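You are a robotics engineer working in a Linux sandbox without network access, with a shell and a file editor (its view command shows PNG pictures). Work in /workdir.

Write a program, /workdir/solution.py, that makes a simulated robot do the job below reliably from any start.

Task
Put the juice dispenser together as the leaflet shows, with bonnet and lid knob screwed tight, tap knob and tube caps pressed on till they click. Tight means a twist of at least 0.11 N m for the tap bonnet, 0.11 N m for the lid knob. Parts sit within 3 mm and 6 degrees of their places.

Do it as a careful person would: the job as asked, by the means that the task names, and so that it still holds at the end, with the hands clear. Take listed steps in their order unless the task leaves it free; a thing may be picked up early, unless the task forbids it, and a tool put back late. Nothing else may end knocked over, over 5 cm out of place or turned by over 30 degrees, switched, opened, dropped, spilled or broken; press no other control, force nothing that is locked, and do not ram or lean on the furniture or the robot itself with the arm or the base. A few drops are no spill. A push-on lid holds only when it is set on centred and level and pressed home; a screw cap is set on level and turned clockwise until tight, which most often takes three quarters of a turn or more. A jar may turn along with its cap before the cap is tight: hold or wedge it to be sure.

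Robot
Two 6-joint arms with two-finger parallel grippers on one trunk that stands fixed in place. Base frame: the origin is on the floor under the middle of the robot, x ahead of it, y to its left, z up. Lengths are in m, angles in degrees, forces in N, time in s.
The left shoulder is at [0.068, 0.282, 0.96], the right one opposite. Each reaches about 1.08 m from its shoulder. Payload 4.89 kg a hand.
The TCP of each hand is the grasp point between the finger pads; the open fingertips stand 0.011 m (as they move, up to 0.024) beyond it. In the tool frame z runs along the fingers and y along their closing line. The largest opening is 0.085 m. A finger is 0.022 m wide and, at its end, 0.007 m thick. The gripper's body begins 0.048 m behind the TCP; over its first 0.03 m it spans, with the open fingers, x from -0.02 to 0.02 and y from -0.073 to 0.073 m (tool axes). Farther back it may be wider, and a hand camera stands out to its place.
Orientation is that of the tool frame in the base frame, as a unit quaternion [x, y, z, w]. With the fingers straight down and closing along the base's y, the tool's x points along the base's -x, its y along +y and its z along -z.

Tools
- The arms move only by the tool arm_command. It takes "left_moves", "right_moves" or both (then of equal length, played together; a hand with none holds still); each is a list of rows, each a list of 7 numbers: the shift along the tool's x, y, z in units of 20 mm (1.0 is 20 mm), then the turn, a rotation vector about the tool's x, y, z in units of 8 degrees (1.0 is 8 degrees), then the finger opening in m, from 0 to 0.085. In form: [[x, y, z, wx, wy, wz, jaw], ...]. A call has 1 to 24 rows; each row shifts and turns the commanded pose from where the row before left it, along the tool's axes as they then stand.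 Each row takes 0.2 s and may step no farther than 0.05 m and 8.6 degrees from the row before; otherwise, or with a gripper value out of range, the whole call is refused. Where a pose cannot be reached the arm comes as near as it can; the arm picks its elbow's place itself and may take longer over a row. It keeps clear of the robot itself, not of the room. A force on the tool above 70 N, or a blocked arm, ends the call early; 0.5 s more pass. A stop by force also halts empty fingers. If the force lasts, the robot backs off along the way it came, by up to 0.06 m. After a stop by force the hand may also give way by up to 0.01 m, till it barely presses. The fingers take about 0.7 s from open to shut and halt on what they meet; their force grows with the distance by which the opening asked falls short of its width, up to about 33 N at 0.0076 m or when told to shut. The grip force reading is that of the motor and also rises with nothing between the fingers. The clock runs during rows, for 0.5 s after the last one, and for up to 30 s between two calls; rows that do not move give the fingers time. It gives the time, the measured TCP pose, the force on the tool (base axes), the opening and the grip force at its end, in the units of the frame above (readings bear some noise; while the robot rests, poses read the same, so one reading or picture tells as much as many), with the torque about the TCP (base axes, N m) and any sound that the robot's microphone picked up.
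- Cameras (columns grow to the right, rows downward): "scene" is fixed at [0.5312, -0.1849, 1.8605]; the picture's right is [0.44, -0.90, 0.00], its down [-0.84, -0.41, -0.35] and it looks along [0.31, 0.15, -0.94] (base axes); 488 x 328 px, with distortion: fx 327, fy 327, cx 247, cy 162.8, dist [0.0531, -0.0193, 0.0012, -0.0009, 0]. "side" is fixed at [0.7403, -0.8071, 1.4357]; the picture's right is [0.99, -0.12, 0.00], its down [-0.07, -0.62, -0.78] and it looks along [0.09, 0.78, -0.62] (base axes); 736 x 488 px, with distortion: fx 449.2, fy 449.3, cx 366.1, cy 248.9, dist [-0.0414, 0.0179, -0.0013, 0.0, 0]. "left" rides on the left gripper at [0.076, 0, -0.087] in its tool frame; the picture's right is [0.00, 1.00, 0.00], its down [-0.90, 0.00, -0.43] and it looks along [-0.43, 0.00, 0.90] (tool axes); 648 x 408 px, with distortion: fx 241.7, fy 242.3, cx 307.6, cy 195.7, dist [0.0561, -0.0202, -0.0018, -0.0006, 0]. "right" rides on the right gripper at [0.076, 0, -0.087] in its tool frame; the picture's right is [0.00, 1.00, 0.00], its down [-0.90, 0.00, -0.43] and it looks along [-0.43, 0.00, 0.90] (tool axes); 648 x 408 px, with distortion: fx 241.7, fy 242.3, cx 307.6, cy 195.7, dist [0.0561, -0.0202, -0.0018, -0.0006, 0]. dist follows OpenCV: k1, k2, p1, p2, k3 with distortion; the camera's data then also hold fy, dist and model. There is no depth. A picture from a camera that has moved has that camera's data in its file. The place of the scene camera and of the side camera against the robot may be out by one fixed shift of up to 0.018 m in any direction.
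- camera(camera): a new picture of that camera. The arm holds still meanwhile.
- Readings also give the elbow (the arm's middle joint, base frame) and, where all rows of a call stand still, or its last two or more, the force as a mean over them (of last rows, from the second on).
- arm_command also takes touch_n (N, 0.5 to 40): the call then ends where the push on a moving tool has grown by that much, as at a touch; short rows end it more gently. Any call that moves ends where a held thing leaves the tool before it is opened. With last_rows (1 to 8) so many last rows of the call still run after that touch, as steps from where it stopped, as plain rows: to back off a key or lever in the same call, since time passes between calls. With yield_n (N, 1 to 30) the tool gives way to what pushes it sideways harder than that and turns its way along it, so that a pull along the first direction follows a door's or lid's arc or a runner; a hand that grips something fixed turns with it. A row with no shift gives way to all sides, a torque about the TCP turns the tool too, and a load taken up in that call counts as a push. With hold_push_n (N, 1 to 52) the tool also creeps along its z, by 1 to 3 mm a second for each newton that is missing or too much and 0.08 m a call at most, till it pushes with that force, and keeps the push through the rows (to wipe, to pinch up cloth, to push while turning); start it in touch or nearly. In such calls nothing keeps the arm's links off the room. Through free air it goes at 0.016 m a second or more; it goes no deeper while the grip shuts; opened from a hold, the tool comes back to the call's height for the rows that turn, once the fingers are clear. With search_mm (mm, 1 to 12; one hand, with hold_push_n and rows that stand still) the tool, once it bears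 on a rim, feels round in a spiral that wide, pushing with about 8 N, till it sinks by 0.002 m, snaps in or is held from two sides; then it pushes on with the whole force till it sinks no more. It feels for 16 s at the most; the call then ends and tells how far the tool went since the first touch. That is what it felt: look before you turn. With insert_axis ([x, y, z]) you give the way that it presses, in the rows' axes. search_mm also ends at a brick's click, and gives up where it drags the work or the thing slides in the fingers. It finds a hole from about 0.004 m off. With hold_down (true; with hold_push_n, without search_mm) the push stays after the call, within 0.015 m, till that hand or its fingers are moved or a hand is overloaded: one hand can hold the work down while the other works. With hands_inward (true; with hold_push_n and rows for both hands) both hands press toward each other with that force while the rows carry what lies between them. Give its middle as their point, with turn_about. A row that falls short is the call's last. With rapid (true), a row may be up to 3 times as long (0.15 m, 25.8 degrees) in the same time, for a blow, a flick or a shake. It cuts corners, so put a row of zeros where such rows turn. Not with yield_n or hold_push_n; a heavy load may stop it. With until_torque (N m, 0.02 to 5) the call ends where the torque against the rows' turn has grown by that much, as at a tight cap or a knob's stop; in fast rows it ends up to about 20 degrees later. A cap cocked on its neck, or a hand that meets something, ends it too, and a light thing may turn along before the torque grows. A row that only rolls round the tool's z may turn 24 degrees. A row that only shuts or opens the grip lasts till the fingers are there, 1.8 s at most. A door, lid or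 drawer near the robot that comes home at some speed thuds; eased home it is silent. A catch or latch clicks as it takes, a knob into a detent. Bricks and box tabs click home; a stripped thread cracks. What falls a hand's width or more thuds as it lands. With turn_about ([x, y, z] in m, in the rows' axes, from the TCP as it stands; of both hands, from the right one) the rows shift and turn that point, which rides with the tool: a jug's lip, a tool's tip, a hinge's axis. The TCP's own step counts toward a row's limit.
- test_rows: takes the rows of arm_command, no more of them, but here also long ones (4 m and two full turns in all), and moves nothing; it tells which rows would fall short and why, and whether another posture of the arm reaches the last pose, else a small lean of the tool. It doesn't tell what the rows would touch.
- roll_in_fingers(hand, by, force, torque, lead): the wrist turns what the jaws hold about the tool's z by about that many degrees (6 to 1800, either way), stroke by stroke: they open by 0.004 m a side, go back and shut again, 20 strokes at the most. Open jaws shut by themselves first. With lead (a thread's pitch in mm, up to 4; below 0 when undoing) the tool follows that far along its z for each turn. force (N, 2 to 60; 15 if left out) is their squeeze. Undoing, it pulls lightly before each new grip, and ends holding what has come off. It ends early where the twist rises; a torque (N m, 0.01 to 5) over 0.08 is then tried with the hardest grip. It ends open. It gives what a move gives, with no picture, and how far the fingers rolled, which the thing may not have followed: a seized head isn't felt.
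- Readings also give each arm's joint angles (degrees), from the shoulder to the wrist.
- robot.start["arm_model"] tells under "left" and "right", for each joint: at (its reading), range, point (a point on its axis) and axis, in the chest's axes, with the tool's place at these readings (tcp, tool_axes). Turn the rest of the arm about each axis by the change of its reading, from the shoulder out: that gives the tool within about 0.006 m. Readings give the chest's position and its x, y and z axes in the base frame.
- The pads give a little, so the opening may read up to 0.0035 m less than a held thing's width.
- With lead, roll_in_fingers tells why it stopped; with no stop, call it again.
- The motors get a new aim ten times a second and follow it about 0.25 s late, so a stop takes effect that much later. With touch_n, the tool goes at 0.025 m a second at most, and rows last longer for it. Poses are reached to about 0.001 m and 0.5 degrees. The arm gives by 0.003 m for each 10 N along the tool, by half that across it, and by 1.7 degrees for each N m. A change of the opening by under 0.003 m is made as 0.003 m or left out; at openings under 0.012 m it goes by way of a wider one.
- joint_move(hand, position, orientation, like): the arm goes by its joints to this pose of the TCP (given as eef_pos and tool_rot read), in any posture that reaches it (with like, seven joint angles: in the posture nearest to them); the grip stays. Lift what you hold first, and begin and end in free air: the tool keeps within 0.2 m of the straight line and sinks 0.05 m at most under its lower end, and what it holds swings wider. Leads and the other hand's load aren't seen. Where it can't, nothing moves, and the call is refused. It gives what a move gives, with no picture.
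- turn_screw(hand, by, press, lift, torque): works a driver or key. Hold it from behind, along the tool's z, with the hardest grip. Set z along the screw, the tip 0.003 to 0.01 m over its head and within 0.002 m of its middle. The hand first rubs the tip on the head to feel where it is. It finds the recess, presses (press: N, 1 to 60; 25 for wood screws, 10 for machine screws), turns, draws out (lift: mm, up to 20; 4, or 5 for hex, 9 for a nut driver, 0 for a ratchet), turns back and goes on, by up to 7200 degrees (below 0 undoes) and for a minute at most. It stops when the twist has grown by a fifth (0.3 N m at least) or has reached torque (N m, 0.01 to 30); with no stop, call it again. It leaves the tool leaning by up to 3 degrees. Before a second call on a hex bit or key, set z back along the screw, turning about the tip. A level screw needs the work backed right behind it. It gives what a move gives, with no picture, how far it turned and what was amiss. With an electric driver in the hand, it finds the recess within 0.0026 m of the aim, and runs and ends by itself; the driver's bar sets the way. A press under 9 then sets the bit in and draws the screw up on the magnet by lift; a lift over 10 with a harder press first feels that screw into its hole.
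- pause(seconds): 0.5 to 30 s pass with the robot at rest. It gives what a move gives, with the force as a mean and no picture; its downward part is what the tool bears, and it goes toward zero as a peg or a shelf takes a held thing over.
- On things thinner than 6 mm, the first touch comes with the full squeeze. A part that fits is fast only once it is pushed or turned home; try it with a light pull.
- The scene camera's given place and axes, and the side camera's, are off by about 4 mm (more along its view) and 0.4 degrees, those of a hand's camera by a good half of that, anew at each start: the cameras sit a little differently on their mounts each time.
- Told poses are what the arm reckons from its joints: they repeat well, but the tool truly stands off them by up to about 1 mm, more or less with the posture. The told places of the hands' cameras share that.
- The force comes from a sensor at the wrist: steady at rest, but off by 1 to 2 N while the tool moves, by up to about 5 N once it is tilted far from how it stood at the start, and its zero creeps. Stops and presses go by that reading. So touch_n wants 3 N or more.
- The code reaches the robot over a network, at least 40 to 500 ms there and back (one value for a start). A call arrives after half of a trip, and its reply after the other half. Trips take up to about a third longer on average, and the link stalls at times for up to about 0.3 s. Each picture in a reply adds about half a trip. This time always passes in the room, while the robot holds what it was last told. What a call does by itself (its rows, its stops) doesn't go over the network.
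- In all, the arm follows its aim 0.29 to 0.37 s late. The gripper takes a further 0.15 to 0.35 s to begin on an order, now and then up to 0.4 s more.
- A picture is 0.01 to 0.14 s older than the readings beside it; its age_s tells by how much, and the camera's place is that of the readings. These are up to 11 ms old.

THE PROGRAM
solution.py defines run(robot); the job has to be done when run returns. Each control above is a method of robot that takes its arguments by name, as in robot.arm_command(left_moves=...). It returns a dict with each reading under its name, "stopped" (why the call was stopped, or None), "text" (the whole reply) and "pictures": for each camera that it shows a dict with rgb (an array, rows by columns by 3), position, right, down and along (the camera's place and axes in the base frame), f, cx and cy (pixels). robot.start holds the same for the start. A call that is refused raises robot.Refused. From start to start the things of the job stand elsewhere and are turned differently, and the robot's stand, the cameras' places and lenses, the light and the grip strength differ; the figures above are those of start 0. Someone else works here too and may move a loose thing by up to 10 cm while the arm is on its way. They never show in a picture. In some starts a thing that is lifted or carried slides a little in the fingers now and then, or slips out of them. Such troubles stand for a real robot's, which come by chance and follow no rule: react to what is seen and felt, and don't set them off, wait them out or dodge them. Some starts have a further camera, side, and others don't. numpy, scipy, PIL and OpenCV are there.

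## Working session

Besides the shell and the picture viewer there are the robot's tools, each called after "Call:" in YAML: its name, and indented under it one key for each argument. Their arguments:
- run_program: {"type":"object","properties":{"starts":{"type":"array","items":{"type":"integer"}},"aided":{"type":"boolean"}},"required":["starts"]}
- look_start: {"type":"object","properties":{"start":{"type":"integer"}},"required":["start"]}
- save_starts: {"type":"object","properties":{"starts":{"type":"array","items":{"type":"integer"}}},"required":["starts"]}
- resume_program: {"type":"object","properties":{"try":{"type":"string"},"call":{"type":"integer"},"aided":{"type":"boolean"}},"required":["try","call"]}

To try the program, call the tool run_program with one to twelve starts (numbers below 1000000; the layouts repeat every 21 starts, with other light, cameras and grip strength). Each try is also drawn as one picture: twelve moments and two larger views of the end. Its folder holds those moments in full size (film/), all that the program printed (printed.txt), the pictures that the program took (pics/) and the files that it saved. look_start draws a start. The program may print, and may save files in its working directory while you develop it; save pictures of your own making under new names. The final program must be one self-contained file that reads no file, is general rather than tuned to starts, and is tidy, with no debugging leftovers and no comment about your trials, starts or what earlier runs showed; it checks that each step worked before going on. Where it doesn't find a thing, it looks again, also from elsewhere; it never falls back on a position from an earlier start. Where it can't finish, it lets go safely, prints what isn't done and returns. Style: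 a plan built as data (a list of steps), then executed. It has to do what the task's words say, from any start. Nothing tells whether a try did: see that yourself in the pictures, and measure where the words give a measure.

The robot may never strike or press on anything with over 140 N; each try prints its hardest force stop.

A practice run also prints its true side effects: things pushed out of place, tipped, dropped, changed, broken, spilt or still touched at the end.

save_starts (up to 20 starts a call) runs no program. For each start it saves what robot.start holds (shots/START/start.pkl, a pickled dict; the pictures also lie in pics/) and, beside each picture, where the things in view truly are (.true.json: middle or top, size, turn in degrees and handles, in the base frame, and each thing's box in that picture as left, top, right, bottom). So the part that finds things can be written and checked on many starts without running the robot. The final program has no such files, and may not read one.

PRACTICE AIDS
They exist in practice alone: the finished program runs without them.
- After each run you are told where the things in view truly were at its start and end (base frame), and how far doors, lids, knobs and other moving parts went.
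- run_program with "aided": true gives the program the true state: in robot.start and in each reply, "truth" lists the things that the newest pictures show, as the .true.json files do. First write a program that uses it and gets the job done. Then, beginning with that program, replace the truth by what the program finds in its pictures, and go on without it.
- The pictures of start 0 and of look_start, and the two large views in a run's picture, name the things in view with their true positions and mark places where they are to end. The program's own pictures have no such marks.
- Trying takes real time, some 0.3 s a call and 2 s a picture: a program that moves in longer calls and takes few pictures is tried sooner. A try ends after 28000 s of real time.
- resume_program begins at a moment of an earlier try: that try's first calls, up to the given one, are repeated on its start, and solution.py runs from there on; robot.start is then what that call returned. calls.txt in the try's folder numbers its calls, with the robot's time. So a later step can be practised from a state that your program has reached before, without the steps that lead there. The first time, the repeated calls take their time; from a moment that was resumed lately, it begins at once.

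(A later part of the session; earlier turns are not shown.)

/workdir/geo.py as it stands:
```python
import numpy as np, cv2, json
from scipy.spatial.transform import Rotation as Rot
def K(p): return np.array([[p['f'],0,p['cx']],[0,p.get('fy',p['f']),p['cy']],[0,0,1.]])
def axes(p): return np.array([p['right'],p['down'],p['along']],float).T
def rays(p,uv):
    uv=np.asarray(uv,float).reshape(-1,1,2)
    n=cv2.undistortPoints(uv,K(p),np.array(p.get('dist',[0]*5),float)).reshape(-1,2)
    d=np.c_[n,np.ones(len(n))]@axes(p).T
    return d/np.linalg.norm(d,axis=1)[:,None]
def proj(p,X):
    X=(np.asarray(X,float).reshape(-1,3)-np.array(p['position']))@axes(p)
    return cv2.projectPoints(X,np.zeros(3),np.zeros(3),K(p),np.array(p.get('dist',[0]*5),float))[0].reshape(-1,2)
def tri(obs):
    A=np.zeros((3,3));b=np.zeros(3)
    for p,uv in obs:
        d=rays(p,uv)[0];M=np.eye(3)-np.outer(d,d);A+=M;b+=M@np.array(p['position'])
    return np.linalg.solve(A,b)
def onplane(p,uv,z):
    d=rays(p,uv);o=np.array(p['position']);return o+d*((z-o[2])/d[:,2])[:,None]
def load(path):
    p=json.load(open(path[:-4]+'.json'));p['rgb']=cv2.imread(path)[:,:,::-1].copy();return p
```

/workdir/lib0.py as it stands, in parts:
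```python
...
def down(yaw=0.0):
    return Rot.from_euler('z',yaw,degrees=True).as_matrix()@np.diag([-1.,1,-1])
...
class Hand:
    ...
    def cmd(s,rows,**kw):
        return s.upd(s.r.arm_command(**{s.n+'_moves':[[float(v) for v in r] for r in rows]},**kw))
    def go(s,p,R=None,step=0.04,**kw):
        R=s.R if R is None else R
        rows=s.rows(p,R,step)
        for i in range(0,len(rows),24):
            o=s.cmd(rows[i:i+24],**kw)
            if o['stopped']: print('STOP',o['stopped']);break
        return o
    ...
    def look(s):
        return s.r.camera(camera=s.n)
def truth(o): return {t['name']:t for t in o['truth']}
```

```bash
cd /workdir && cat >> lib0.py <<'E'
def ik(side,p,R):
    s=1 if side=='left' else -1
    z=R[:,2];w=np.asarray(p)-0.242*z-np.array([0.06,0.42*s,0.96])
    r=np.hypot(w[0],w[1])
    if r<0.2: return None
    phi=np.arctan2(w[1],w[0])+s*np.arcsin(0.134/r)
    er=np.array([np.cos(phi),np.sin(phi),0]);ey=np.array([-er[1],er[0],0])
    u=np.cross(z,ey);n=np.linalg.norm(u);u/=n
    q5=np.arctan2(n,-s*(z@ey));psi=np.arctan2(-u[2],u@er)
    w1=w-0.1*u;a,b=w1@er,w1[2];d=np.hypot(a,b)
    c=(d*d-0.425**2-0.392**2)/(2*0.425*0.392)
    q3=np.arccos(np.clip(c,-1,1));q1=np.arctan2(a,b)-np.arctan2(0.392*np.sin(q3),0.425+0.392*np.cos(q3))
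    q6=np.arctan2(-s*np.cross(-u,R[:,0])@z,-u@R[:,0])
    return np.degrees([-s*phi,q1,0,q3,q1+q3-psi,q5,q6]),0.817-d
def tilt(yaw,lean,heading):
    a=np.radians(heading)
    return Rot.from_rotvec(np.radians(lean)*np.array([np.sin(a),-np.cos(a),0])).as_matrix()@down(yaw)
E
python3 - <<'E'
from lib0 import *
np.set_printoptions(precision=2,suppress=True)
for s in (0,5):
  d=pickle.load(open(f'shots/{s}/start.pkl','rb'))
  for h in ('left','right'):
    print(ik(h,d[h+'_eef_pos'],Rot.from_quat(d[h+'_tool_rot']).as_matrix()),d[h+'_joint angles'])
print(tilt(0,30,0))
E
cat lib0.py > solution.py; cat >> solution.py <<'E'
def view(H,tgt,dist,yaw,lean=0,head=0):
    R=tilt(yaw,lean,head);p=np.array(tgt)-dist*R[:,2]
    q,m=ik(H.n,p,R)
    if m<0.004: print('unreach',tgt,yaw,lean,m);return
    if H.p[2]<0.93: H.go([H.p[0],H.p[1],0.93])
    if p[2]<0.93: H.go([p[0],p[1],0.93],R)
    H.go(p,R);o=H.look();print(tgt,yaw,lean,H.p,[ (t['name'],t['centre']) for t in o['truth']][:0])
def run(robot):
    L=Hand(robot,'left');Rr=Hand(robot,'right')
    Rr.go([0.6,-0.25,1.0])
    view(Rr,(0.706,-0.208,0.77),0.06,0)
    view(Rr,(0.706,-0.208,0.77),0.05,0,35,0)
    view(Rr,(0.733,-0.386,0.75),0.05,29)
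    view(Rr,(0.733,-0.386,0.75),0.06,29,30,29)
    view(Rr,(0.854,-0.417,0.755),0.04,0)
    view(Rr,(0.854,-0.417,0.755),0.04,0,40,0)
    view(Rr,(0.941,-0.382,0.76),0.05,0)
    view(Rr,(0.941,-0.382,0.76),0.06,-80,30,-60)
    view(Rr,(0.922,-0.235,0.76),0.06,0)
    view(Rr,(0.922,-0.235,0.76),0.06,0,40,0)
    view(Rr,(0.775,-0.007,0.75),0.07,0)
    view(Rr,(0.80,-0.007,0.80),0.1,0,40,0)
    view(Rr,(0.895,-0.007,0.86),0.08,0,15,20)
    Rr.go([0.7,-0.25,1.0],down(0));Rr.go([0.5,-0.4,1.1])
    L.go([0.6,0.3,1.0])
    view(L,(0.664,0.038,0.755),0.04,0)
    view(L,(0.664,0.038,0.755),0.04,0,40,0)
    view(L,(0.665,0.24,0.75),0.04,0)
    view(L,(0.665,0.27,0.75),0.04,0,40,0)
    view(L,(0.70,0.32,0.75),0.04,0)
    view(L,(0.80,0.2,0.82),0.1,0)
    view(L,(0.82,0.2,0.82),0.1,0,-20,0)
    view(L,(0.91,0.19,0.79),0.11,-90)
    view(L,(0.91,0.19,0.78),0.12,-90,30,-90)
    view(L,(0.862,0.47,0.82),0.07,0)
    view(L,(0.862,0.47,0.80),0.08,0,40,0)
    view(L,(1.006,0.322,0.82),0.07,0,25,0)
E
```

```text
(array([ -3.34,   7.8 ,   0.  ,  97.97, 105.89,  89.99,  -3.46]), np.float64(0.28028558911865464)) [-3.4, 7.8, 0.0, 98.0, 105.8, 90.0, -3.4]
(array([10.85,  1.42,  0.  , 95.31, 96.71, 90.11, 10.85]), np.float64(0.2661130912795312)) [10.9, 1.4, 0.0, 95.3, 96.8, 90.1, 10.9]
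(array([-12.51,   4.77,   0.  ,  93.03,  97.8 ,  90.  , -12.51]), np.float64(0.25428231685718994)) [-12.5, 4.8, 0.0, 93.0, 97.8, 90.0, -12.5]
(array([16.86,  7.67,  0.  , 88.37, 96.05, 90.  , 16.86]), np.float64(0.23069272363249405)) [16.9, 7.7, 0.0, 88.3, 96.0, 90.0, 16.8]
[[-0.87  0.    0.5 ]
 [ 0.    1.    0.  ]
 [-0.5   0.   -0.87]]
```

Call:
run_program:
  starts: [0]
  aided: true

```text
start 0: the program ran to its end; ended at 126 s after 97 calls; force stops 0; side effects: none; picture: runs/005_start0/film.png
truly, at the start (base frame, m): juice dispenser stand middle [0.852, -0.007, 0.803], turned -89.0 degrees; drip pan middle [0.733, -0.386, 0.75], turned 119.0 degrees; drip grate middle [0.941, -0.382, 0.756], turned -4.0 degrees; juice tank middle [0.83, 0.199, 0.807], turned 85.0 degrees; tap plunger middle [0.706, -0.208, 0.769], turned 74.0 degrees; ice tube middle [1.006, 0.322, 0.796], turned 8.0 degrees; fruit infuser middle [0.862, 0.47, 0.796], turned 44.0 degrees; tank lid middle [0.922, -0.235, 0.759], turned -65.0 degrees; tap bonnet middle [0.665, 0.24, 0.748], turned 170.0 degrees; tap knob middle [0.664, 0.038, 0.753], turned 99.0 degrees; ice tube cap middle [0.717, 0.328, 0.747], turned -77.0 degrees; fruit infuser cap middle [0.643, 0.301, 0.747], turned -76.0 degrees; lid knob middle [0.854, -0.417, 0.754], turned 80.0 degrees
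truly, at the end (base frame, m): juice dispenser stand middle [0.852, -0.007, 0.803], turned -89.0 degrees; drip pan middle [0.733, -0.386, 0.75], turned 119.0 degrees; drip grate middle [0.941, -0.382, 0.756], turned -4.0 degrees; juice tank middle [0.83, 0.199, 0.807], turned 85.0 degrees; tap plunger middle [0.706, -0.208, 0.769], turned 74.0 degrees; ice tube middle [1.006, 0.322, 0.796], turned 8.0 degrees; fruit infuser middle [0.862, 0.47, 0.796], turned 44.0 degrees; tank lid middle [0.922, -0.235, 0.759], turned -65.0 degrees; tap bonnet middle [0.665, 0.24, 0.748], turned 170.0 degrees; tap knob middle [0.664, 0.038, 0.753], turned 99.0 degrees; ice tube cap middle [0.717, 0.328, 0.747], turned -77.0 degrees; fruit infuser cap middle [0.643, 0.301, 0.747], turned -76.0 degrees; lid knob middle [0.854, -0.417, 0.754], turned 80.0 degrees
(0.706, -0.208, 0.77) 0 0 [ 0.7068 -0.2075  0.8304] []
(0.706, -0.208, 0.77) 0 35 [ 0.6769 -0.2087  0.8109] []
(0.733, -0.386, 0.75) 29 0 [ 0.7344 -0.3862  0.8006] []
(0.733, -0.386, 0.75) 29 30 [ 0.7066 -0.4008  0.8019] []
(0.854, -0.417, 0.755) 0 0 [ 0.8548 -0.4168  0.7939] []
(0.854, -0.417, 0.755) 0 40 [ 0.8294 -0.4165  0.7853] []
(0.941, -0.382, 0.76) 0 0 [ 0.9404 -0.3819  0.8105] []
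(0.941, -0.382, 0.76) -80 30 [ 0.9254 -0.3563  0.812 ] []
(0.922, -0.235, 0.76) 0 0 [ 0.9217 -0.2348  0.8203] []
(0.922, -0.235, 0.76) 0 40 [ 0.8833 -0.2345  0.8064] []
(0.775, -0.007, 0.75) 0 0 [ 0.7762 -0.0063  0.8193] []
(0.8, -0.007, 0.8) 0 40 [ 0.7352 -0.0071  0.8764] []
(0.895, -0.007, 0.86) 0 15 [ 0.8756 -0.0144  0.9383] []
(0.664, 0.038, 0.755) 0 0 [0.6636 0.037  0.7956] []
(0.664, 0.038, 0.755) 0 40 [0.6384 0.0379 0.785 ] []
(0.665, 0.24, 0.75) 0 0 [0.6651 0.2407 0.7896] []
(0.665, 0.27, 0.75) 0 40 [0.6395 0.2708 0.781 ] []
(0.7, 0.32, 0.75) 0 0 [0.7003 0.3203 0.7908] []
(0.8, 0.2, 0.82) 0 0 [0.7997 0.2001 0.9192] []
unreach (0.82, 0.2, 0.82) 0 -20 -0.011634145645599725
(0.91, 0.19, 0.79) -90 0 [0.9107 0.1896 0.9003] []
(0.91, 0.19, 0.78) -90 30 [0.9096 0.25   0.8839] []
(0.862, 0.47, 0.82) 0 0 [0.8619 0.4699 0.8902] []
(0.862, 0.47, 0.8) 0 40 [0.811  0.4698 0.8609] []
(1.006, 0.322, 0.82) 0 25 [0.9759 0.3218 0.884 ] []
```

```bash
cd /workdir && cat > mont.py <<'E'
import sys,glob
from PIL import Image, ImageDraw
def mont(files,out,cols=2,crop=None,scale=1.0,rot=True):
    ims=[]
    for f in files:
        im=Image.open(f).convert('RGB')
        if crop: im=im.crop(crop)
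        if rot: im=im.rotate(180)
        im=im.resize((int(im.size[0]*scale),int(im.size[1]*scale)),Image.LANCZOS)
        ImageDraw.Draw(im).text((3,3),f.split('/')[-1],fill=(255,255,0));ims.append(im)
    W=max(i.size[0] for i in ims);H=max(i.size[1] for i in ims)
    M=Image.new('RGB',(W*cols,H*((len(ims)+cols-1)//cols)))
    for k,im in enumerate(ims): M.paste(im,((k%cols)*W,(k//cols)*H))
    M.save(out)
def pics(run): return [f for f in sorted(glob.glob(f'runs/{run}*/pics/*.png')) if '/000_' not in f]
E
python3 -c "
from mont import *
f=pics('005');print([x[-13:] for x in f])
mont(f[:6],'v/a.png',3,(188,90,428,310),2.2)
mont(f[6:13],'v/b.png',3,(128,50,488,340),1.5)
mont(f[13:],'v/c.png',4,(168,70,448,320),1.5)
"
```

```text
['004_right.png', '009_right.png', '014_right.png', '019_right.png', '024_right.png', '029_right.png', '034_right.png', '039_right.png', '044_right.png', '048_right.png', '054_right.png', '058_right.png', '062_right.png', '/070_left.png', '/075_left.png', '/080_left.png', '/085_left.png', '/090_left.png', '/094_left.png', '/099_left.png', '/104_left.png', '/109_left.png', '/113_left.png', '/118_left.png']
```

View /workdir/v/a.png

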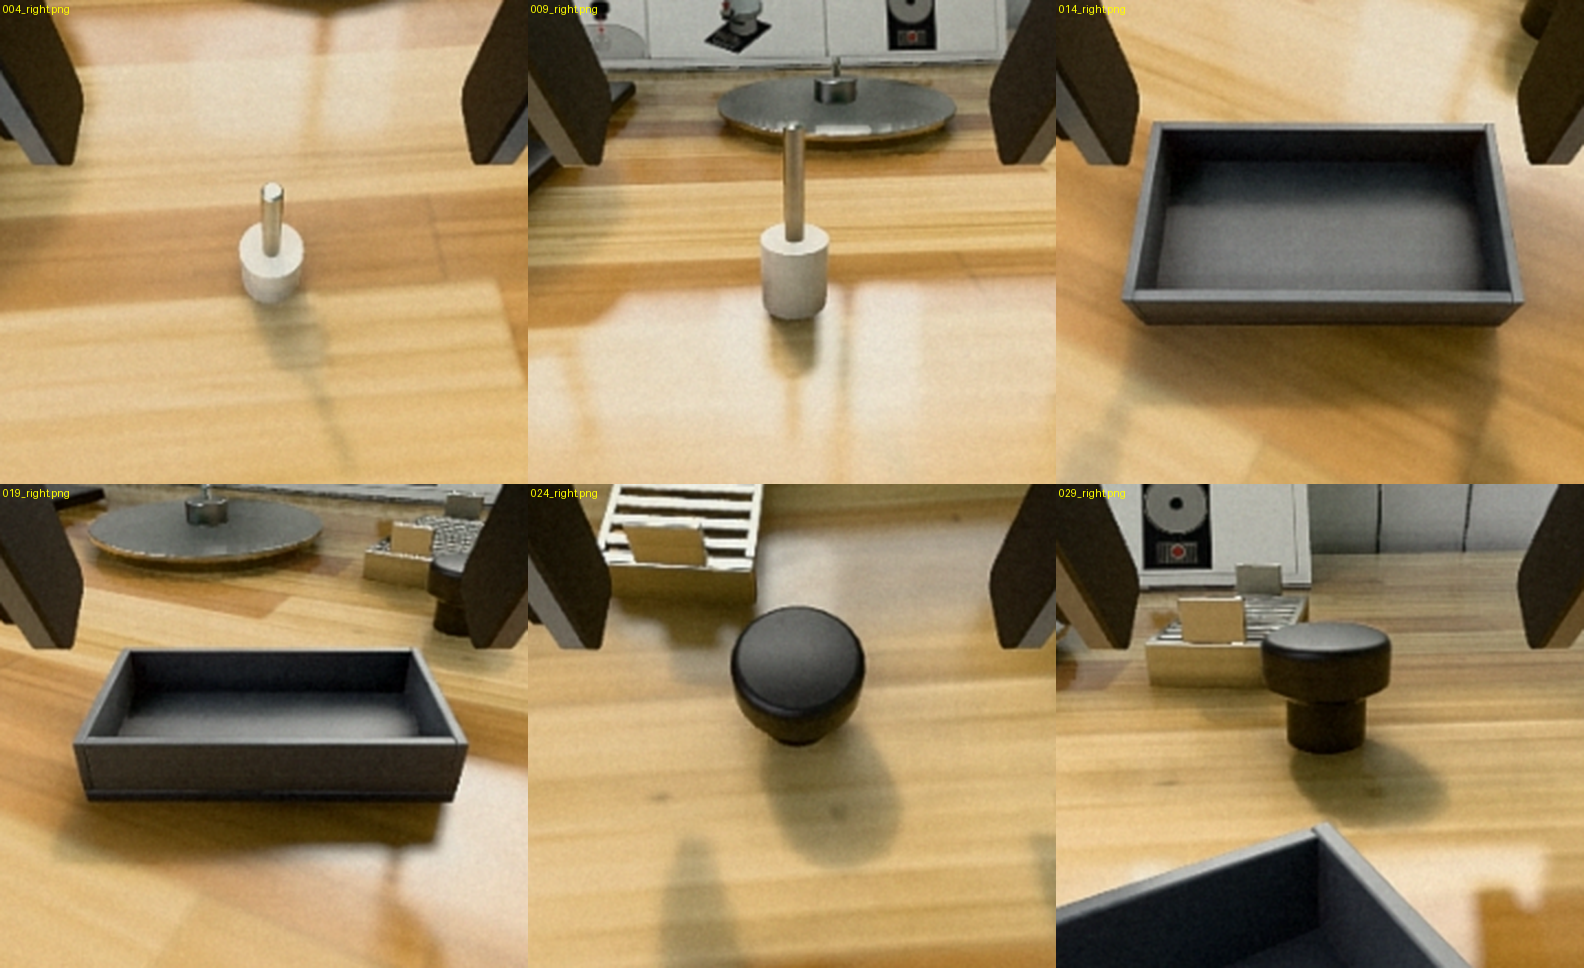

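View /workdir/v/b.png

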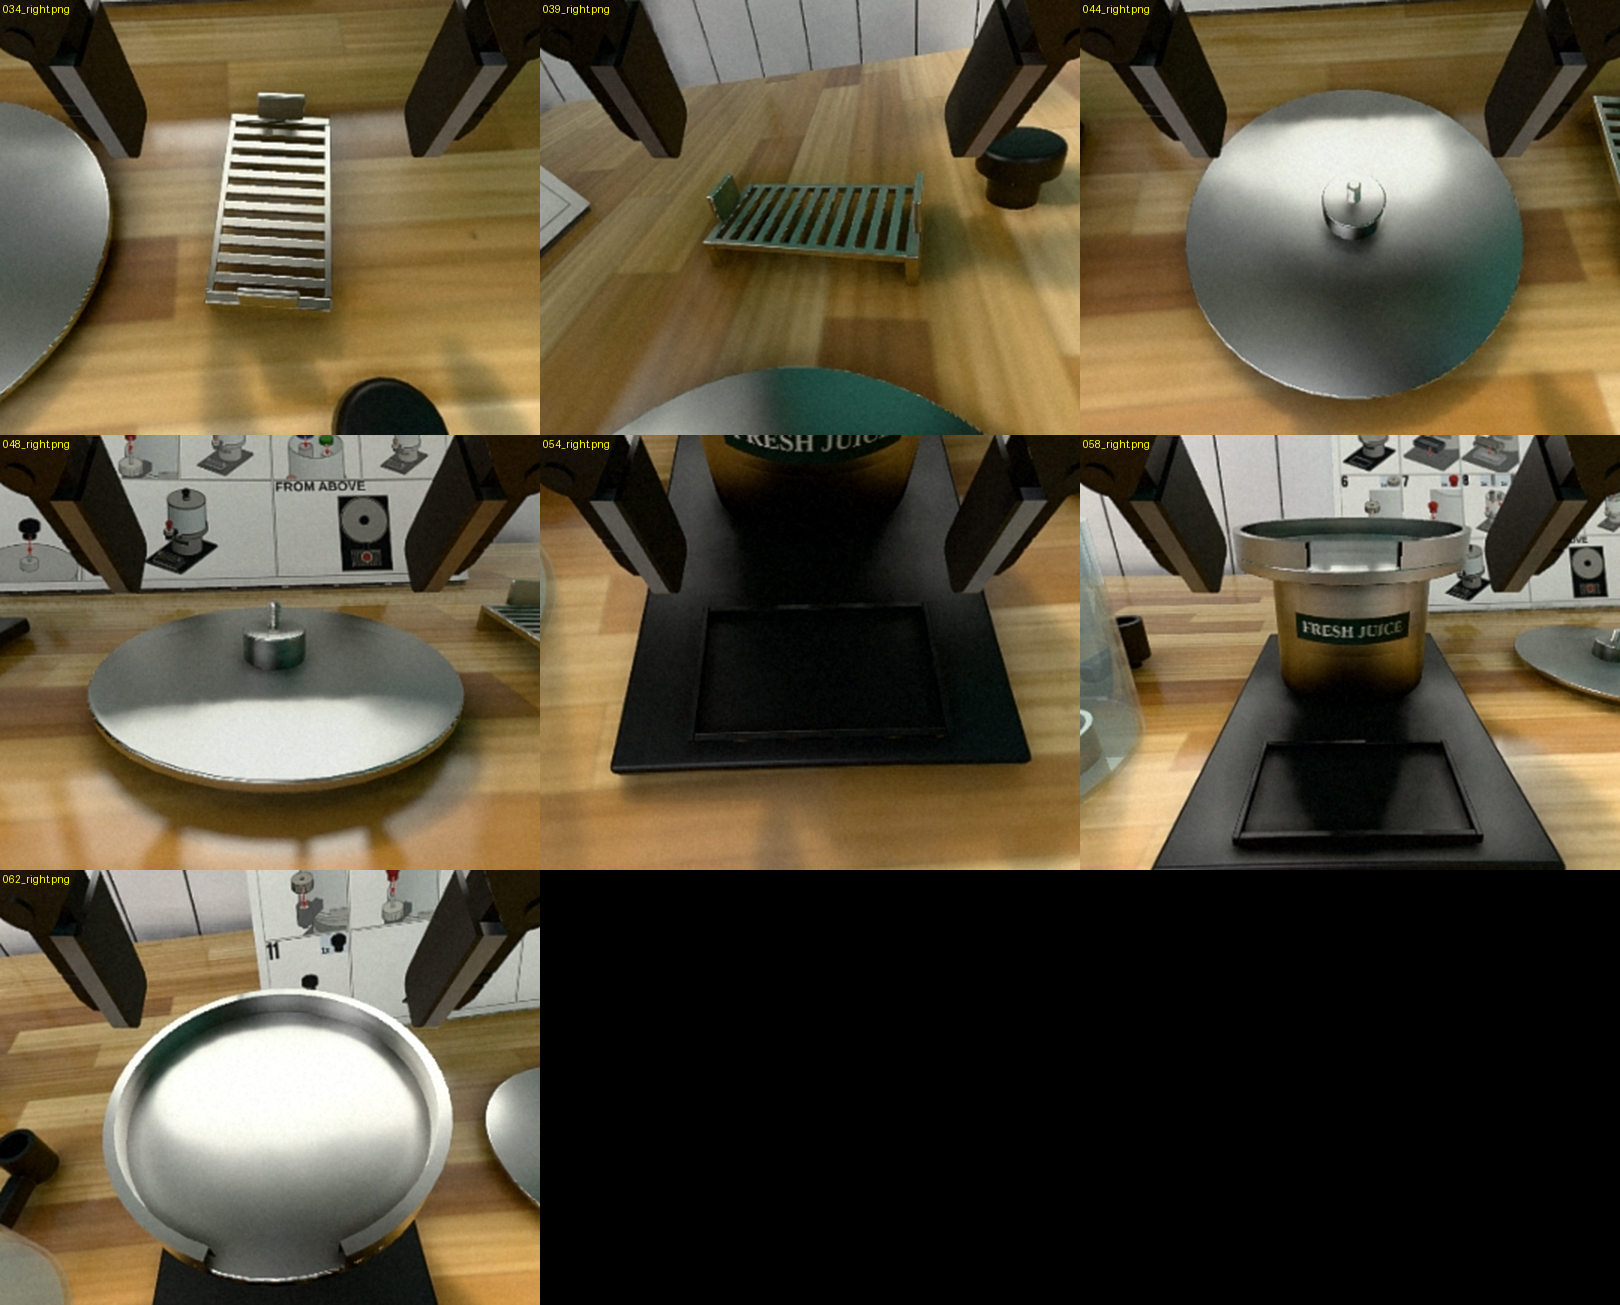

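View /workdir/v/c.png

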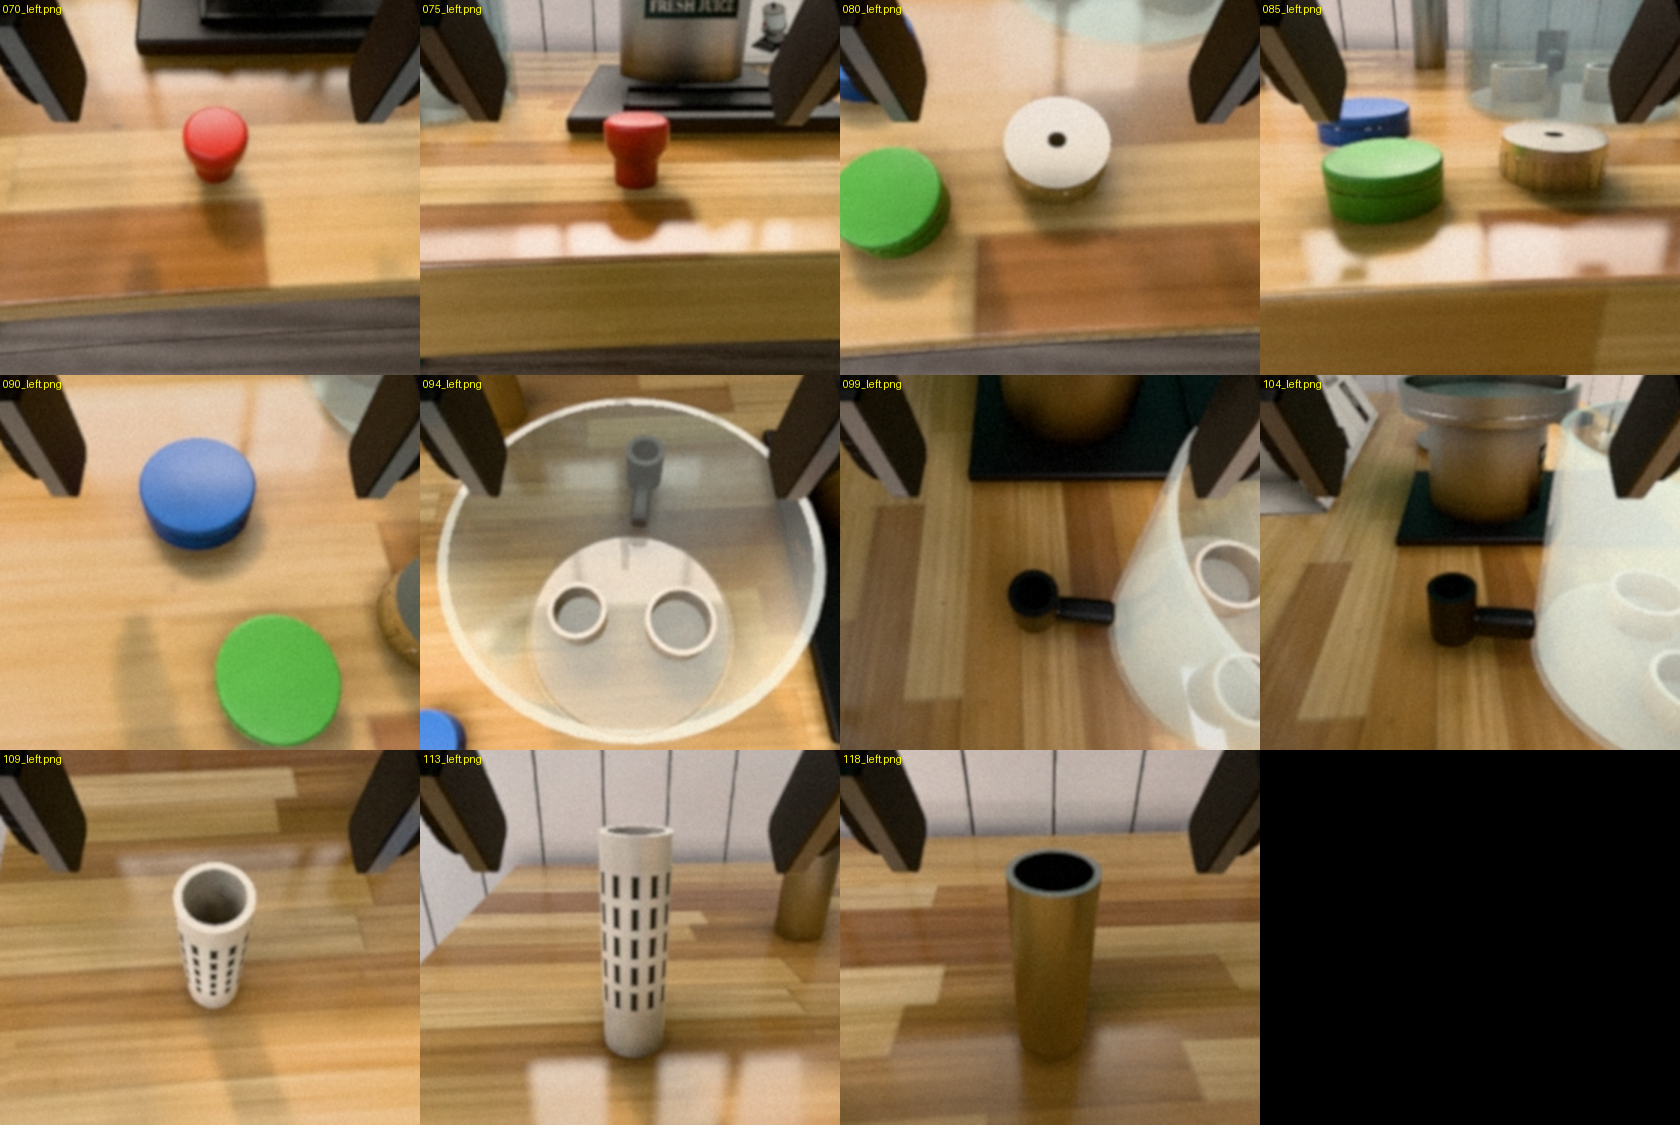

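```bash
cd /workdir && cat > ortho.py <<'E'
from geo import *
from PIL import Image, ImageDraw
def ortho(p,c,yaw,z,half,res=0.0002,gain=1.0,grid=0.01,vertical=None):
    """top view in the thing's frame at height z"""
    hx,hy=half;xs=np.arange(-hx,hx,res);ys=np.arange(hy,-hy,-res)
    X,Y=np.meshgrid(xs,ys);a=np.radians(yaw)
    P=np.stack([c[0]+np.cos(a)*X-np.sin(a)*Y,c[1]+np.sin(a)*X+np.cos(a)*Y,np.full_like(X,z)],-1)
    if vertical is not None:
        P=np.stack([c[0]+np.cos(a)*X-np.sin(a)*vertical,c[1]+np.sin(a)*X+np.cos(a)*vertical,z+Y],-1)
    uv=proj(p,P.reshape(-1,3)).reshape(X.shape+(2,)).astype(np.float32)
    im=cv2.remap(p['rgb'],uv[...,0],uv[...,1],cv2.INTER_CUBIC)
    im=(255*(im/255.)**(1/gain)).astype(np.uint8)
    I=Image.fromarray(im);d=ImageDraw.Draw(I)
    for gx in np.arange(-np.floor(hx/grid),np.floor(hx/grid)+1):
        for gy in np.arange(-np.floor(hy/grid),np.floor(hy/grid)+1):
            u=(gx*grid+hx)/res;v=(hy-gy*grid)/res
            d.ellipse([u-1,v-1,u+1,v+1],fill=(255,0,0) if gx and gy else (0,255,255))
    return I
def row(ims,out):
    M=Image.new('RGB',(sum(i.size[0] for i in ims),max(i.size[1] for i in ims)));x=0
    for i in ims: M.paste(i,(x,0));x+=i.size[0]
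    M.save(out)
E
python3 - <<'E'
from ortho import *
d='runs/005_start0/pics/'
c=(0.852,-0.007)
row([ortho(load(d+'062_right.png'),c,-89,0.866,(0.1,0.14),0.0004),ortho(load(d+'054_right.png'),c,-89,0.748,(0.1,0.14),0.0004,2),ortho(load(d+'058_right.png'),c,-89,0.748,(0.1,0.14),0.0004,2)],'v/a.png')
E
```

```text
(no output)
```

View /workdir/v/a.png

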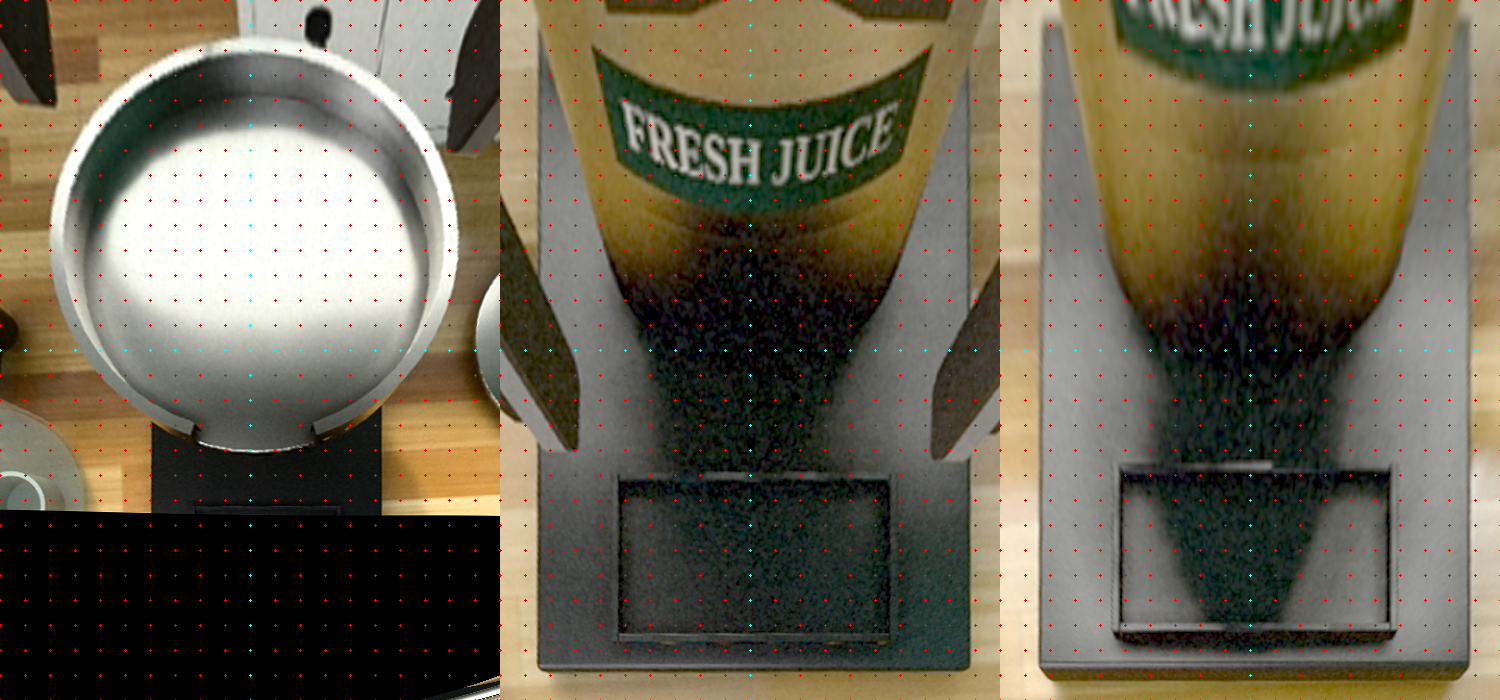

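```bash
cd /workdir && cat >> lib0.py <<'E'
np.set_printoptions(precision=4,suppress=True,linewidth=200)
def grip(H,w,n=3):
    H.jaw=w;return H.cmd([[0,0,0,0,0,0,w]]*n)
def st(H,tag=''):
    o=H.o;print(tag,H.p,'F',H.F,'T',H.T,'w',H.w,o[H.n+'_grasp_force'],o['stopped'],[l for l in o['text'].split('\n') if not l.startswith(('left','right','chest','clock'))])
def tr(robot,*names,cam='scene'):
    t=truth(robot.camera(camera=cam))
    for n in names: print('   ',n,{k:v for k,v in t.get(n,{}).items() if k!='name'})
    return t
E
cat lib0.py > solution.py; cat >> solution.py <<'E'
def run(robot):
    H=Hand(robot,'right');H.jaw=0.03
    H.go([0.845,-0.067,0.93],down(-40));st(H)
    H.go([0.845,-0.067,0.84],touch_n=5);st(H,'touch')
    H.go(H.p+[0,0,0.005]);grip(H,0,5);st(H,'grip');H.look()
    p=H.p.copy()
    for k in range(1,6):
        H.go(p+[0,0,0.003*k]);st(H,'up')
    tr(robot,'juice dispenser stand')
    H.go(p+[0,0,0.002]);st(H)
    for k in range(1,5):
        H.go(p+np.array([-0.04,-0.045,0])*k/4+[0,0,0.002]);st(H,'drag')
    tr(robot,'juice dispenser stand')
    grip(H,0.03);H.go(H.p+[0,0,0.08]);st(H)
E
```

```text
(no output)
```

Call:
run_program:
  starts: [0]
  aided: true

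```text
start 0: the program ran to its end; ended at 23 s after 19 calls; force stops 0; side effects: none; picture: runs/006_start0/film.png
truly, at the start (base frame, m): juice dispenser stand middle [0.852, -0.007, 0.803], turned -89.0 degrees; drip pan middle [0.733, -0.386, 0.75], turned 119.0 degrees; drip grate middle [0.941, -0.382, 0.756], turned -4.0 degrees; juice tank middle [0.83, 0.199, 0.807], turned 85.0 degrees; tap plunger middle [0.706, -0.208, 0.769], turned 74.0 degrees; ice tube middle [1.006, 0.322, 0.796], turned 8.0 degrees; fruit infuser middle [0.862, 0.47, 0.796], turned 44.0 degrees; tank lid middle [0.922, -0.235, 0.759], turned -65.0 degrees; tap bonnet middle [0.665, 0.24, 0.748], turned 170.0 degrees; tap knob middle [0.664, 0.038, 0.753], turned 99.0 degrees; ice tube cap middle [0.717, 0.328, 0.747], turned -77.0 degrees; fruit infuser cap middle [0.643, 0.301, 0.747], turned -76.0 degrees; lid knob middle [0.854, -0.417, 0.754], turned 80.0 degrees
truly, at the end (base frame, m): juice dispenser stand middle [0.813, -0.053, 0.803], turned -87.0 degrees; drip pan middle [0.733, -0.386, 0.75], turned 119.0 degrees; drip grate middle [0.941, -0.382, 0.756], turned -4.0 degrees; juice tank middle [0.83, 0.199, 0.807], turned 85.0 degrees; tap plunger middle [0.706, -0.208, 0.769], turned 74.0 degrees; ice tube middle [1.006, 0.322, 0.796], turned 8.0 degrees; fruit infuser middle [0.862, 0.47, 0.796], turned 44.0 degrees; tank lid middle [0.922, -0.235, 0.759], turned -65.0 degrees; tap bonnet middle [0.665, 0.24, 0.748], turned 170.0 degrees; tap knob middle [0.664, 0.038, 0.753], turned 99.0 degrees; ice tube cap middle [0.717, 0.328, 0.747], turned -77.0 degrees; fruit infuser cap middle [0.643, 0.301, 0.747], turned -76.0 degrees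; lid knob middle [0.854, -0.417, 0.754], turned 80.0 degrees; juice dispenser leaflet middle [1.174, -0.191, 0.873], turned -85.0 degrees
 [ 0.8452 -0.0669  0.9295] F [ 0.3  0.2 -1.2] T [-0.03  0.01  0.  ] w 0.0305 0.1 None []
STOP stopped in row 3 (right hand): the force on the tool changed by as much as was asked; the commanded pose now lies on the row's line, as far along as the tool got
touch [ 0.8452 -0.0666  0.8751] F [0.3 0.3 0.1] T [-0.06  0.01 -0.01] w 0.0305 0.0 stopped in row 3 (right hand): the force on the tool changed by as much as was asked; the commanded pose now lies on the row's line, as far along as the tool got ["stopped in row 3 (right hand): the force on the tool changed by as much as was asked; the commanded pose now lies on the row's line, as far along as the tool got"]
grip [ 0.8458 -0.0658  0.8799] F [ 1.8  2.4 -0.2] T [-0.07 -0.1  -0.16] w 0.0053 32.1 None []
up [ 0.8458 -0.0658  0.8799] F [ 4.3  2.8 -5.8] T [ 0.   -0.12 -0.15] w 0.0053 31.6 None []
up [ 0.8445 -0.0661  0.8817] F [  2.1   2.7 -13. ] T [-0.16  0.03 -0.11] w 0.0053 31.9 None []
up [ 0.8457 -0.0663  0.8903] F [ -1.    1.8 -13.4] T [-0.17  0.17  0.13] w 0.0055 31.9 None []
up [ 0.8459 -0.066   0.893 ] F [  0.7   2.5 -14.8] T [-0.16  0.26  0.14] w 0.0055 32.2 None []
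up [ 0.8462 -0.0657  0.8951] F [  0.5   2.  -15. ] T [-0.13  0.32  0.13] w 0.0055 32.0 None []
    juice dispenser stand {'centre': [0.851, -0.014, 0.811], 'size': [0.17, 0.257, 0.126], 'yaw': -87.0, 'tilt': 6, 'foot_top_z': [0.739, 0.883]}
 [ 0.846  -0.0692  0.8866] F [-3.  -7.  -4.9] T [-0.35  0.24 -0.06] w 0.0053 31.5 None []
drag [ 0.8386 -0.0738  0.8811] F [ 6.8  0.4 -7.4] T [-0.04  0.02 -0.53] w 0.0053 31.7 None []
drag [ 0.8254 -0.0874  0.8811] F [ 4.9  2.1 -9.6] T [ 0.09  0.01 -0.38] w 0.0053 31.5 None []
drag [ 0.8157 -0.1     0.8814] F [  2.8   2.9 -10.2] T [ 0.03 -0.09 -0.3 ] w 0.0048 31.6 None []
drag [ 0.8063 -0.1103  0.8822] F [ 3.6  3.  -8.6] T [-0.02 -0.03 -0.35] w 0.0048 31.2 None []
    juice dispenser stand {'centre': [0.813, -0.053, 0.803], 'size': [0.17, 0.257, 0.126], 'yaw': -87.0, 'tilt': 0, 'foot_top_z': [0.74, 0.866]}
 [ 0.8037 -0.1113  0.9641] F [ 0.5  0.2 -0.4] T [-0.03  0.06 -0.03] w 0.03 0.0 None []
```

```bash
cd /workdir && cat > fitdim.py <<'E'
from geo import *
from scipy.optimize import least_squares
from scipy.ndimage import map_coordinates
from PIL import Image, ImageDraw
np.set_printoptions(precision=4,suppress=True,linewidth=200)
def ring(c,r,z,n=48,a0=0,a1=360,half=None,cam=None):
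    if half is not None:
        b=np.degrees(np.arctan2(cam[1]-c[1],cam[0]-c[0]))+(180 if half=='far' else 0);a0,a1=b-70,b+70;n//=2
    a=np.radians(a0+(a1-a0)*(np.arange(n)+.5)/n)
    return np.c_[c[0]+r*np.cos(a),c[1]+r*np.sin(a),np.full(n,z),-np.sin(a),np.cos(a),np.zeros(n)]
def line(a,b,n=12):
    a=np.array(a,float);b=np.array(b,float);t=(np.arange(n)+1)/(n+1);d=(b-a)/np.linalg.norm(b-a)
    return np.c_[a+t[:,None]*(b-a),np.tile(d,(n,1))]
def sides(c,r,z0,z1,cam,n=6):
    d=cam[:2]-np.array(c);b=np.arctan2(d[1],d[0]);s=np.arccos(min(1,r/np.linalg.norm(d)))
    return np.vstack([line((c[0]+r*np.cos(b+k*s),c[1]+r*np.sin(b+k*s),z0),(c[0]+r*np.cos(b+k*s),c[1]+r*np.sin(b+k*s),z1),n) for k in(-1,1)])
def rect(c,hx,hy,z,n=12):
    P=[(c[0]+a*hx,c[1]+b*hy,z) for a,b in((-1,-1),(1,-1),(1,1),(-1,1))]
    return np.vstack([line(P[i],P[(i+1)%4],n) for i in range(4)])
def corrected(p,v,h):
    A=axes(p);q=dict(p);q['position']=np.array(p['position'])+A@np.array([v[h+k] for k in('tx','ty','tz')])/1000
    A=A@Rot.from_rotvec([v[h+k] for k in('rx','ry','rz')],degrees=True).as_matrix();q['right'],q['down'],q['along']=A.T;return q
def pts(v,name,model,p,h):
    q=corrected(p,v,h);R=Rot.from_euler('z',v.get(name+'_a',0),degrees=True).as_matrix();o=np.array([v[name+'_x'],v[name+'_y'],740+v['table']])/1000
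    cam=(q['position']-o)@R*1000
    M=np.vstack(model(v,cam));X=M[:,:3]/1000@R.T+o;T=M[:,3:]@R.T
    uv=proj(q,X);t=proj(q,X+1e-4*T)-uv;t/=np.linalg.norm(t,axis=1)[:,None]
    return uv,np.c_[-t[:,1],t[:,0]]
def edges(p,uv,n,sig):
    if 'g' not in p: p['g']=cv2.GaussianBlur(np.log(p['rgb'].astype(np.float32)+25),(0,0),0.6)
    s=np.arange(-3*sig-1,3*sig+1.01,0.25);t=np.c_[n[:,1],-n[:,0]]
    pr=0
    for k in(-1.5,0,1.5):
        P=(uv[:,None]+s[None,:,None]*n[:,None]+k*t[:,None]).astype(np.float32)
        pr=pr+cv2.remap(p['g'],P[...,0],P[...,1],cv2.INTER_CUBIC)/3
    g=np.linalg.norm(pr[:,4:]-pr[:,:-4],axis=2);s=s[2:-2]
    pk=(g[:,1:-1]>=g[:,:-2])&(g[:,1:-1]>g[:,2:])
    sc=pk*np.sqrt(g[:,1:-1])*np.exp(-.5*(s[1:-1]/sig)**2);i=sc.argmax(1)+1;r=np.arange(len(uv))
    a,b,c=g[r,i-1],g[r,i],g[r,i+1];off=s[i]+.25*.5*(a-c)/np.minimum(a-2*b+c,-1e-9)
    w=(sc.max(1)>0)*b**2/(b**2+.08**2)*((uv>3)&(uv<[645,405])).all(1)
    return uv+np.where(w>0,off,0)[:,None]*n,w
def solve(v,sd,obs,sigs=(3,2,1.5,1,1,.8)):
    keys=list(sd);x0=np.array([v[k] for k in keys],float);x=x0.copy();S=np.array([sd[k] for k in keys])
    for sig in sigs:
        v.update(zip(keys,x));E=[]
        for name,model,p,h in obs:
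            uv,n=pts(v,name,model,p,h);E.append((n,)+edges(p,uv,n,sig))
        def res(x):
            v.update(zip(keys,x))
            return np.concatenate([((pts(v,*o)[0]-e)*n).sum(1)*w for o,(n,e,w) in zip(obs,E)]+[(x-x0)/S*.5])
        r=least_squares(res,x,loss='cauchy',f_scale=sig/2.5,max_nfev=6);x=r.x
    v.update(zip(keys,x));print('mad',np.median(abs(r.fun)))
    return v
def show(v,obs,out,cols=5,size=320):
    M=Image.new('RGB',(cols*size,size*((len(obs)+cols-1)//cols)))
    for k,o in enumerate(obs):
        uv,n=pts(v,*o);lo=np.maximum(uv.min(0),0);hi=np.minimum(uv.max(0),[648,408]);c=(lo+hi)/2;r=(hi-lo).max()/2+8
        s=size/2/r;A=np.array([[-s,0,size/2+s*c[0]],[0,-s,size/2+s*c[1]]])
        im=cv2.warpAffine((255*(o[2]['rgb']/255)**.75).astype(np.uint8),A,(size,size),flags=cv2.INTER_CUBIC)
        for u in uv@A[:,:2].T+A[:,2]: cv2.circle(im,(int(u[0]*8),int(u[1]*8)),7,(255,0,255),-1,cv2.LINE_AA,3)
        M.paste(Image.fromarray(im),((k%cols)*size,(k//cols)*size))
    M.save(out)
E
cat > fd1.py <<'E'
from fitdim import *
d='runs/005_start0/pics/';P={int(f[:3]):load(d+f) for f in __import__('os').listdir(d) if f.endswith('png') and f[:3]!='000'}
v={'table':0};sd={}
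def par(s,**k):
    for a,b in k.items(): v[a]=b;sd[a]=s
par(2.5,Rtx=0,Rty=0,Rtz=0);par(.25,Rrx=0,Rry=0,Rrz=0)
O=(0,0)
par(.5,pl_x=706,pl_y=-208,pan_x=733,pan_y=-386,lk_x=854,lk_y=-417,gr_x=941,gr_y=-382,lid_x=922,lid_y=-235,st_x=852,st_y=-7,pan_a=119,gr_a=-4,st_a=-89)
par(2,pl_r=10,pl_h=23,pl_s=3,pan_w=2.5,lk_r2=10.5,lk_h=16,gr_h=16,gr_t=45,gr_w=11,lid_h=13,lid_br=12,lid_bh=26,lid_s=3,st_h=8,st_by=43.5,st_ro=81.5,st_ri=76.5,st_fy=-83,st_fx=54,st_fw=32,st_fh=12,st_c=55,st_seat=112)
par(.5,pl_H=58,pan_hx=50,pan_hy=28,pan_H=20,lk_r=17,lk_H=28.5,gr_hx=46.5,gr_hy=24.5,gr_H=31,lid_r=77,lid_H=38,st_H=126,st_hx=85,st_hy=128.5)
pl=lambda v,c:[ring(O,v['pl_r'],v['pl_h'],24),sides(O,v['pl_r'],2,v['pl_h'],c),ring(O,v['pl_r']-1,0,half='near',cam=c,n=20),sides(O,v['pl_s'],v['pl_h'],58,c),ring(O,v['pl_s'],v['pl_H'],12,half='far',cam=c)]
pan=lambda v,c:[rect(O,v['pan_hx'],v['pan_hy'],v['pan_H']),rect(O,v['pan_hx']-v['pan_w'],v['pan_hy']-v['pan_w'],v['pan_H'])]
lk=lambda v,c:[ring(O,v['lk_r']-1,v['lk_H'],half='far',cam=c),sides(O,v['lk_r'],v['lk_h']+1,27,c),ring(O,v['lk_r2'],0,half='near',cam=c,n=20)]
lk2=lambda v,c:lk(v,c)+[sides(O,v['lk_r2'],0,12,c),ring(O,v['lk_r'],v['lk_h'],half='near',cam=c)]
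gr=lambda v,c:[rect(O,v['gr_hx'],v['gr_hy'],v['gr_h'])]+[line((s*v['gr_t'],-11,v['gr_H']),(s*v['gr_t'],11,v['gr_H']),6) for s in(-1,1)]+[line((s*v['gr_t'],t*v['gr_w'],17),(s*v['gr_t'],t*v['gr_w'],31),4) for s in(-1,1) for t in(-1,1)]
lid=lambda v,c:[ring(O,v['lid_r'],v['lid_h']),ring(O,v['lid_br'],v['lid_bh'],24),sides(O,v['lid_br'],14,26,c),sides(O,v['lid_s'],27,37,c),ring(O,v['lid_s'],v['lid_H'],12,half='far',cam=c)]
def plate(v,c):
    hx,hy,h=v['st_hx'],v['st_hy'],v['st_h']
    return [line((s*hx,-hy,h),(s*hx,0,h)) for s in(-1,1)]+[line((-hx,-hy,h),(hx,-hy,h)),line((-hx,-hy,0),(hx,-hy,0)),rect((0,v['st_fy']),v['st_fx'],v['st_fw'],v['st_fh']),rect((0,v['st_fy']),v['st_fx']-2.5,v['st_fw']-2.5,v['st_fh']),sides((0,v['st_by']),v['st_c'],20,80,c)]
bowl=lambda v,c:[ring((0,v['st_by']),v[k],v['st_H'],48,-70,250) for k in('st_ro','st_ri')]+[ring((0,v['st_by']),v['st_ri'],v['st_seat'],16,30,150)]
obs=[('pl',pl,4),('pl',pl,9),('pan',pan,14),('pan',pan,19),('lk',lk,24),('lk',lk2,29),('gr',gr,34),('gr',gr,39),('lid',lid,44),('lid',lid,48),('st',plate,54),('st',lambda v,c:plate(v,c)+bowl(v,c)[:1],58),('st',bowl,62)]
obs=[(a,b,P[c],'R') for a,b,c in obs]
solve(v,sd,obs);print({k:round(float(x),2) for k,x in v.items()});show(v,obs,'v/a.png')
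E
time python3 fd1.py
```

```text
mad 0.16322095462101716
{'table': 0.0, 'Rtx': 1.45, 'Rty': -0.79, 'Rtz': -0.86, 'Rrx': -0.27, 'Rry': -0.21, 'Rrz': 0.37, 'pl_x': 706.15, 'pl_y': -208.64, 'pan_x': 732.65, 'pan_y': -385.39, 'lk_x': 853.95, 'lk_y': -417.56, 'gr_x': 940.74, 'gr_y': -383.07, 'lid_x': 922.12, 'lid_y': -235.8, 'st_x': 852.15, 'st_y': -7.05, 'pan_a': 118.29, 'gr_a': -4.07, 'st_a': -89.46, 'pl_r': 10.25, 'pl_h': 24.25, 'pl_s': 2.98, 'pan_w': 0.0, 'lk_r2': 10.91, 'lk_h': 17.34, 'gr_h': 14.58, 'gr_t': 44.01, 'gr_w': 10.84, 'lid_h': 12.5, 'lid_br': 14.01, 'lid_bh': 26.3, 'lid_s': 2.91, 'st_h': 8.27, 'st_by': 43.4, 'st_ro': 81.96, 'st_ri': 76.36, 'st_fy': -82.04, 'st_fx': 55.23, 'st_fw': 31.91, 'st_fh': 10.07, 'st_c': 57.59, 'st_seat': 111.83, 'pl_H': 58.57, 'pan_hx': 49.69, 'pan_hy': 27.04, 'pan_H': 19.49, 'lk_r': 16.85, 'lk_H': 29.39, 'gr_hx': 46.64, 'gr_hy': 24.68, 'gr_H': 32.16, 'lid_r': 77.5, 'lid_H': 37.58, 'st_H': 126.37, 'st_hx': 85.65, 'st_hy': 127.5}
real	0m13.799s
user	0m15.963s
sys	0m0.303s
```

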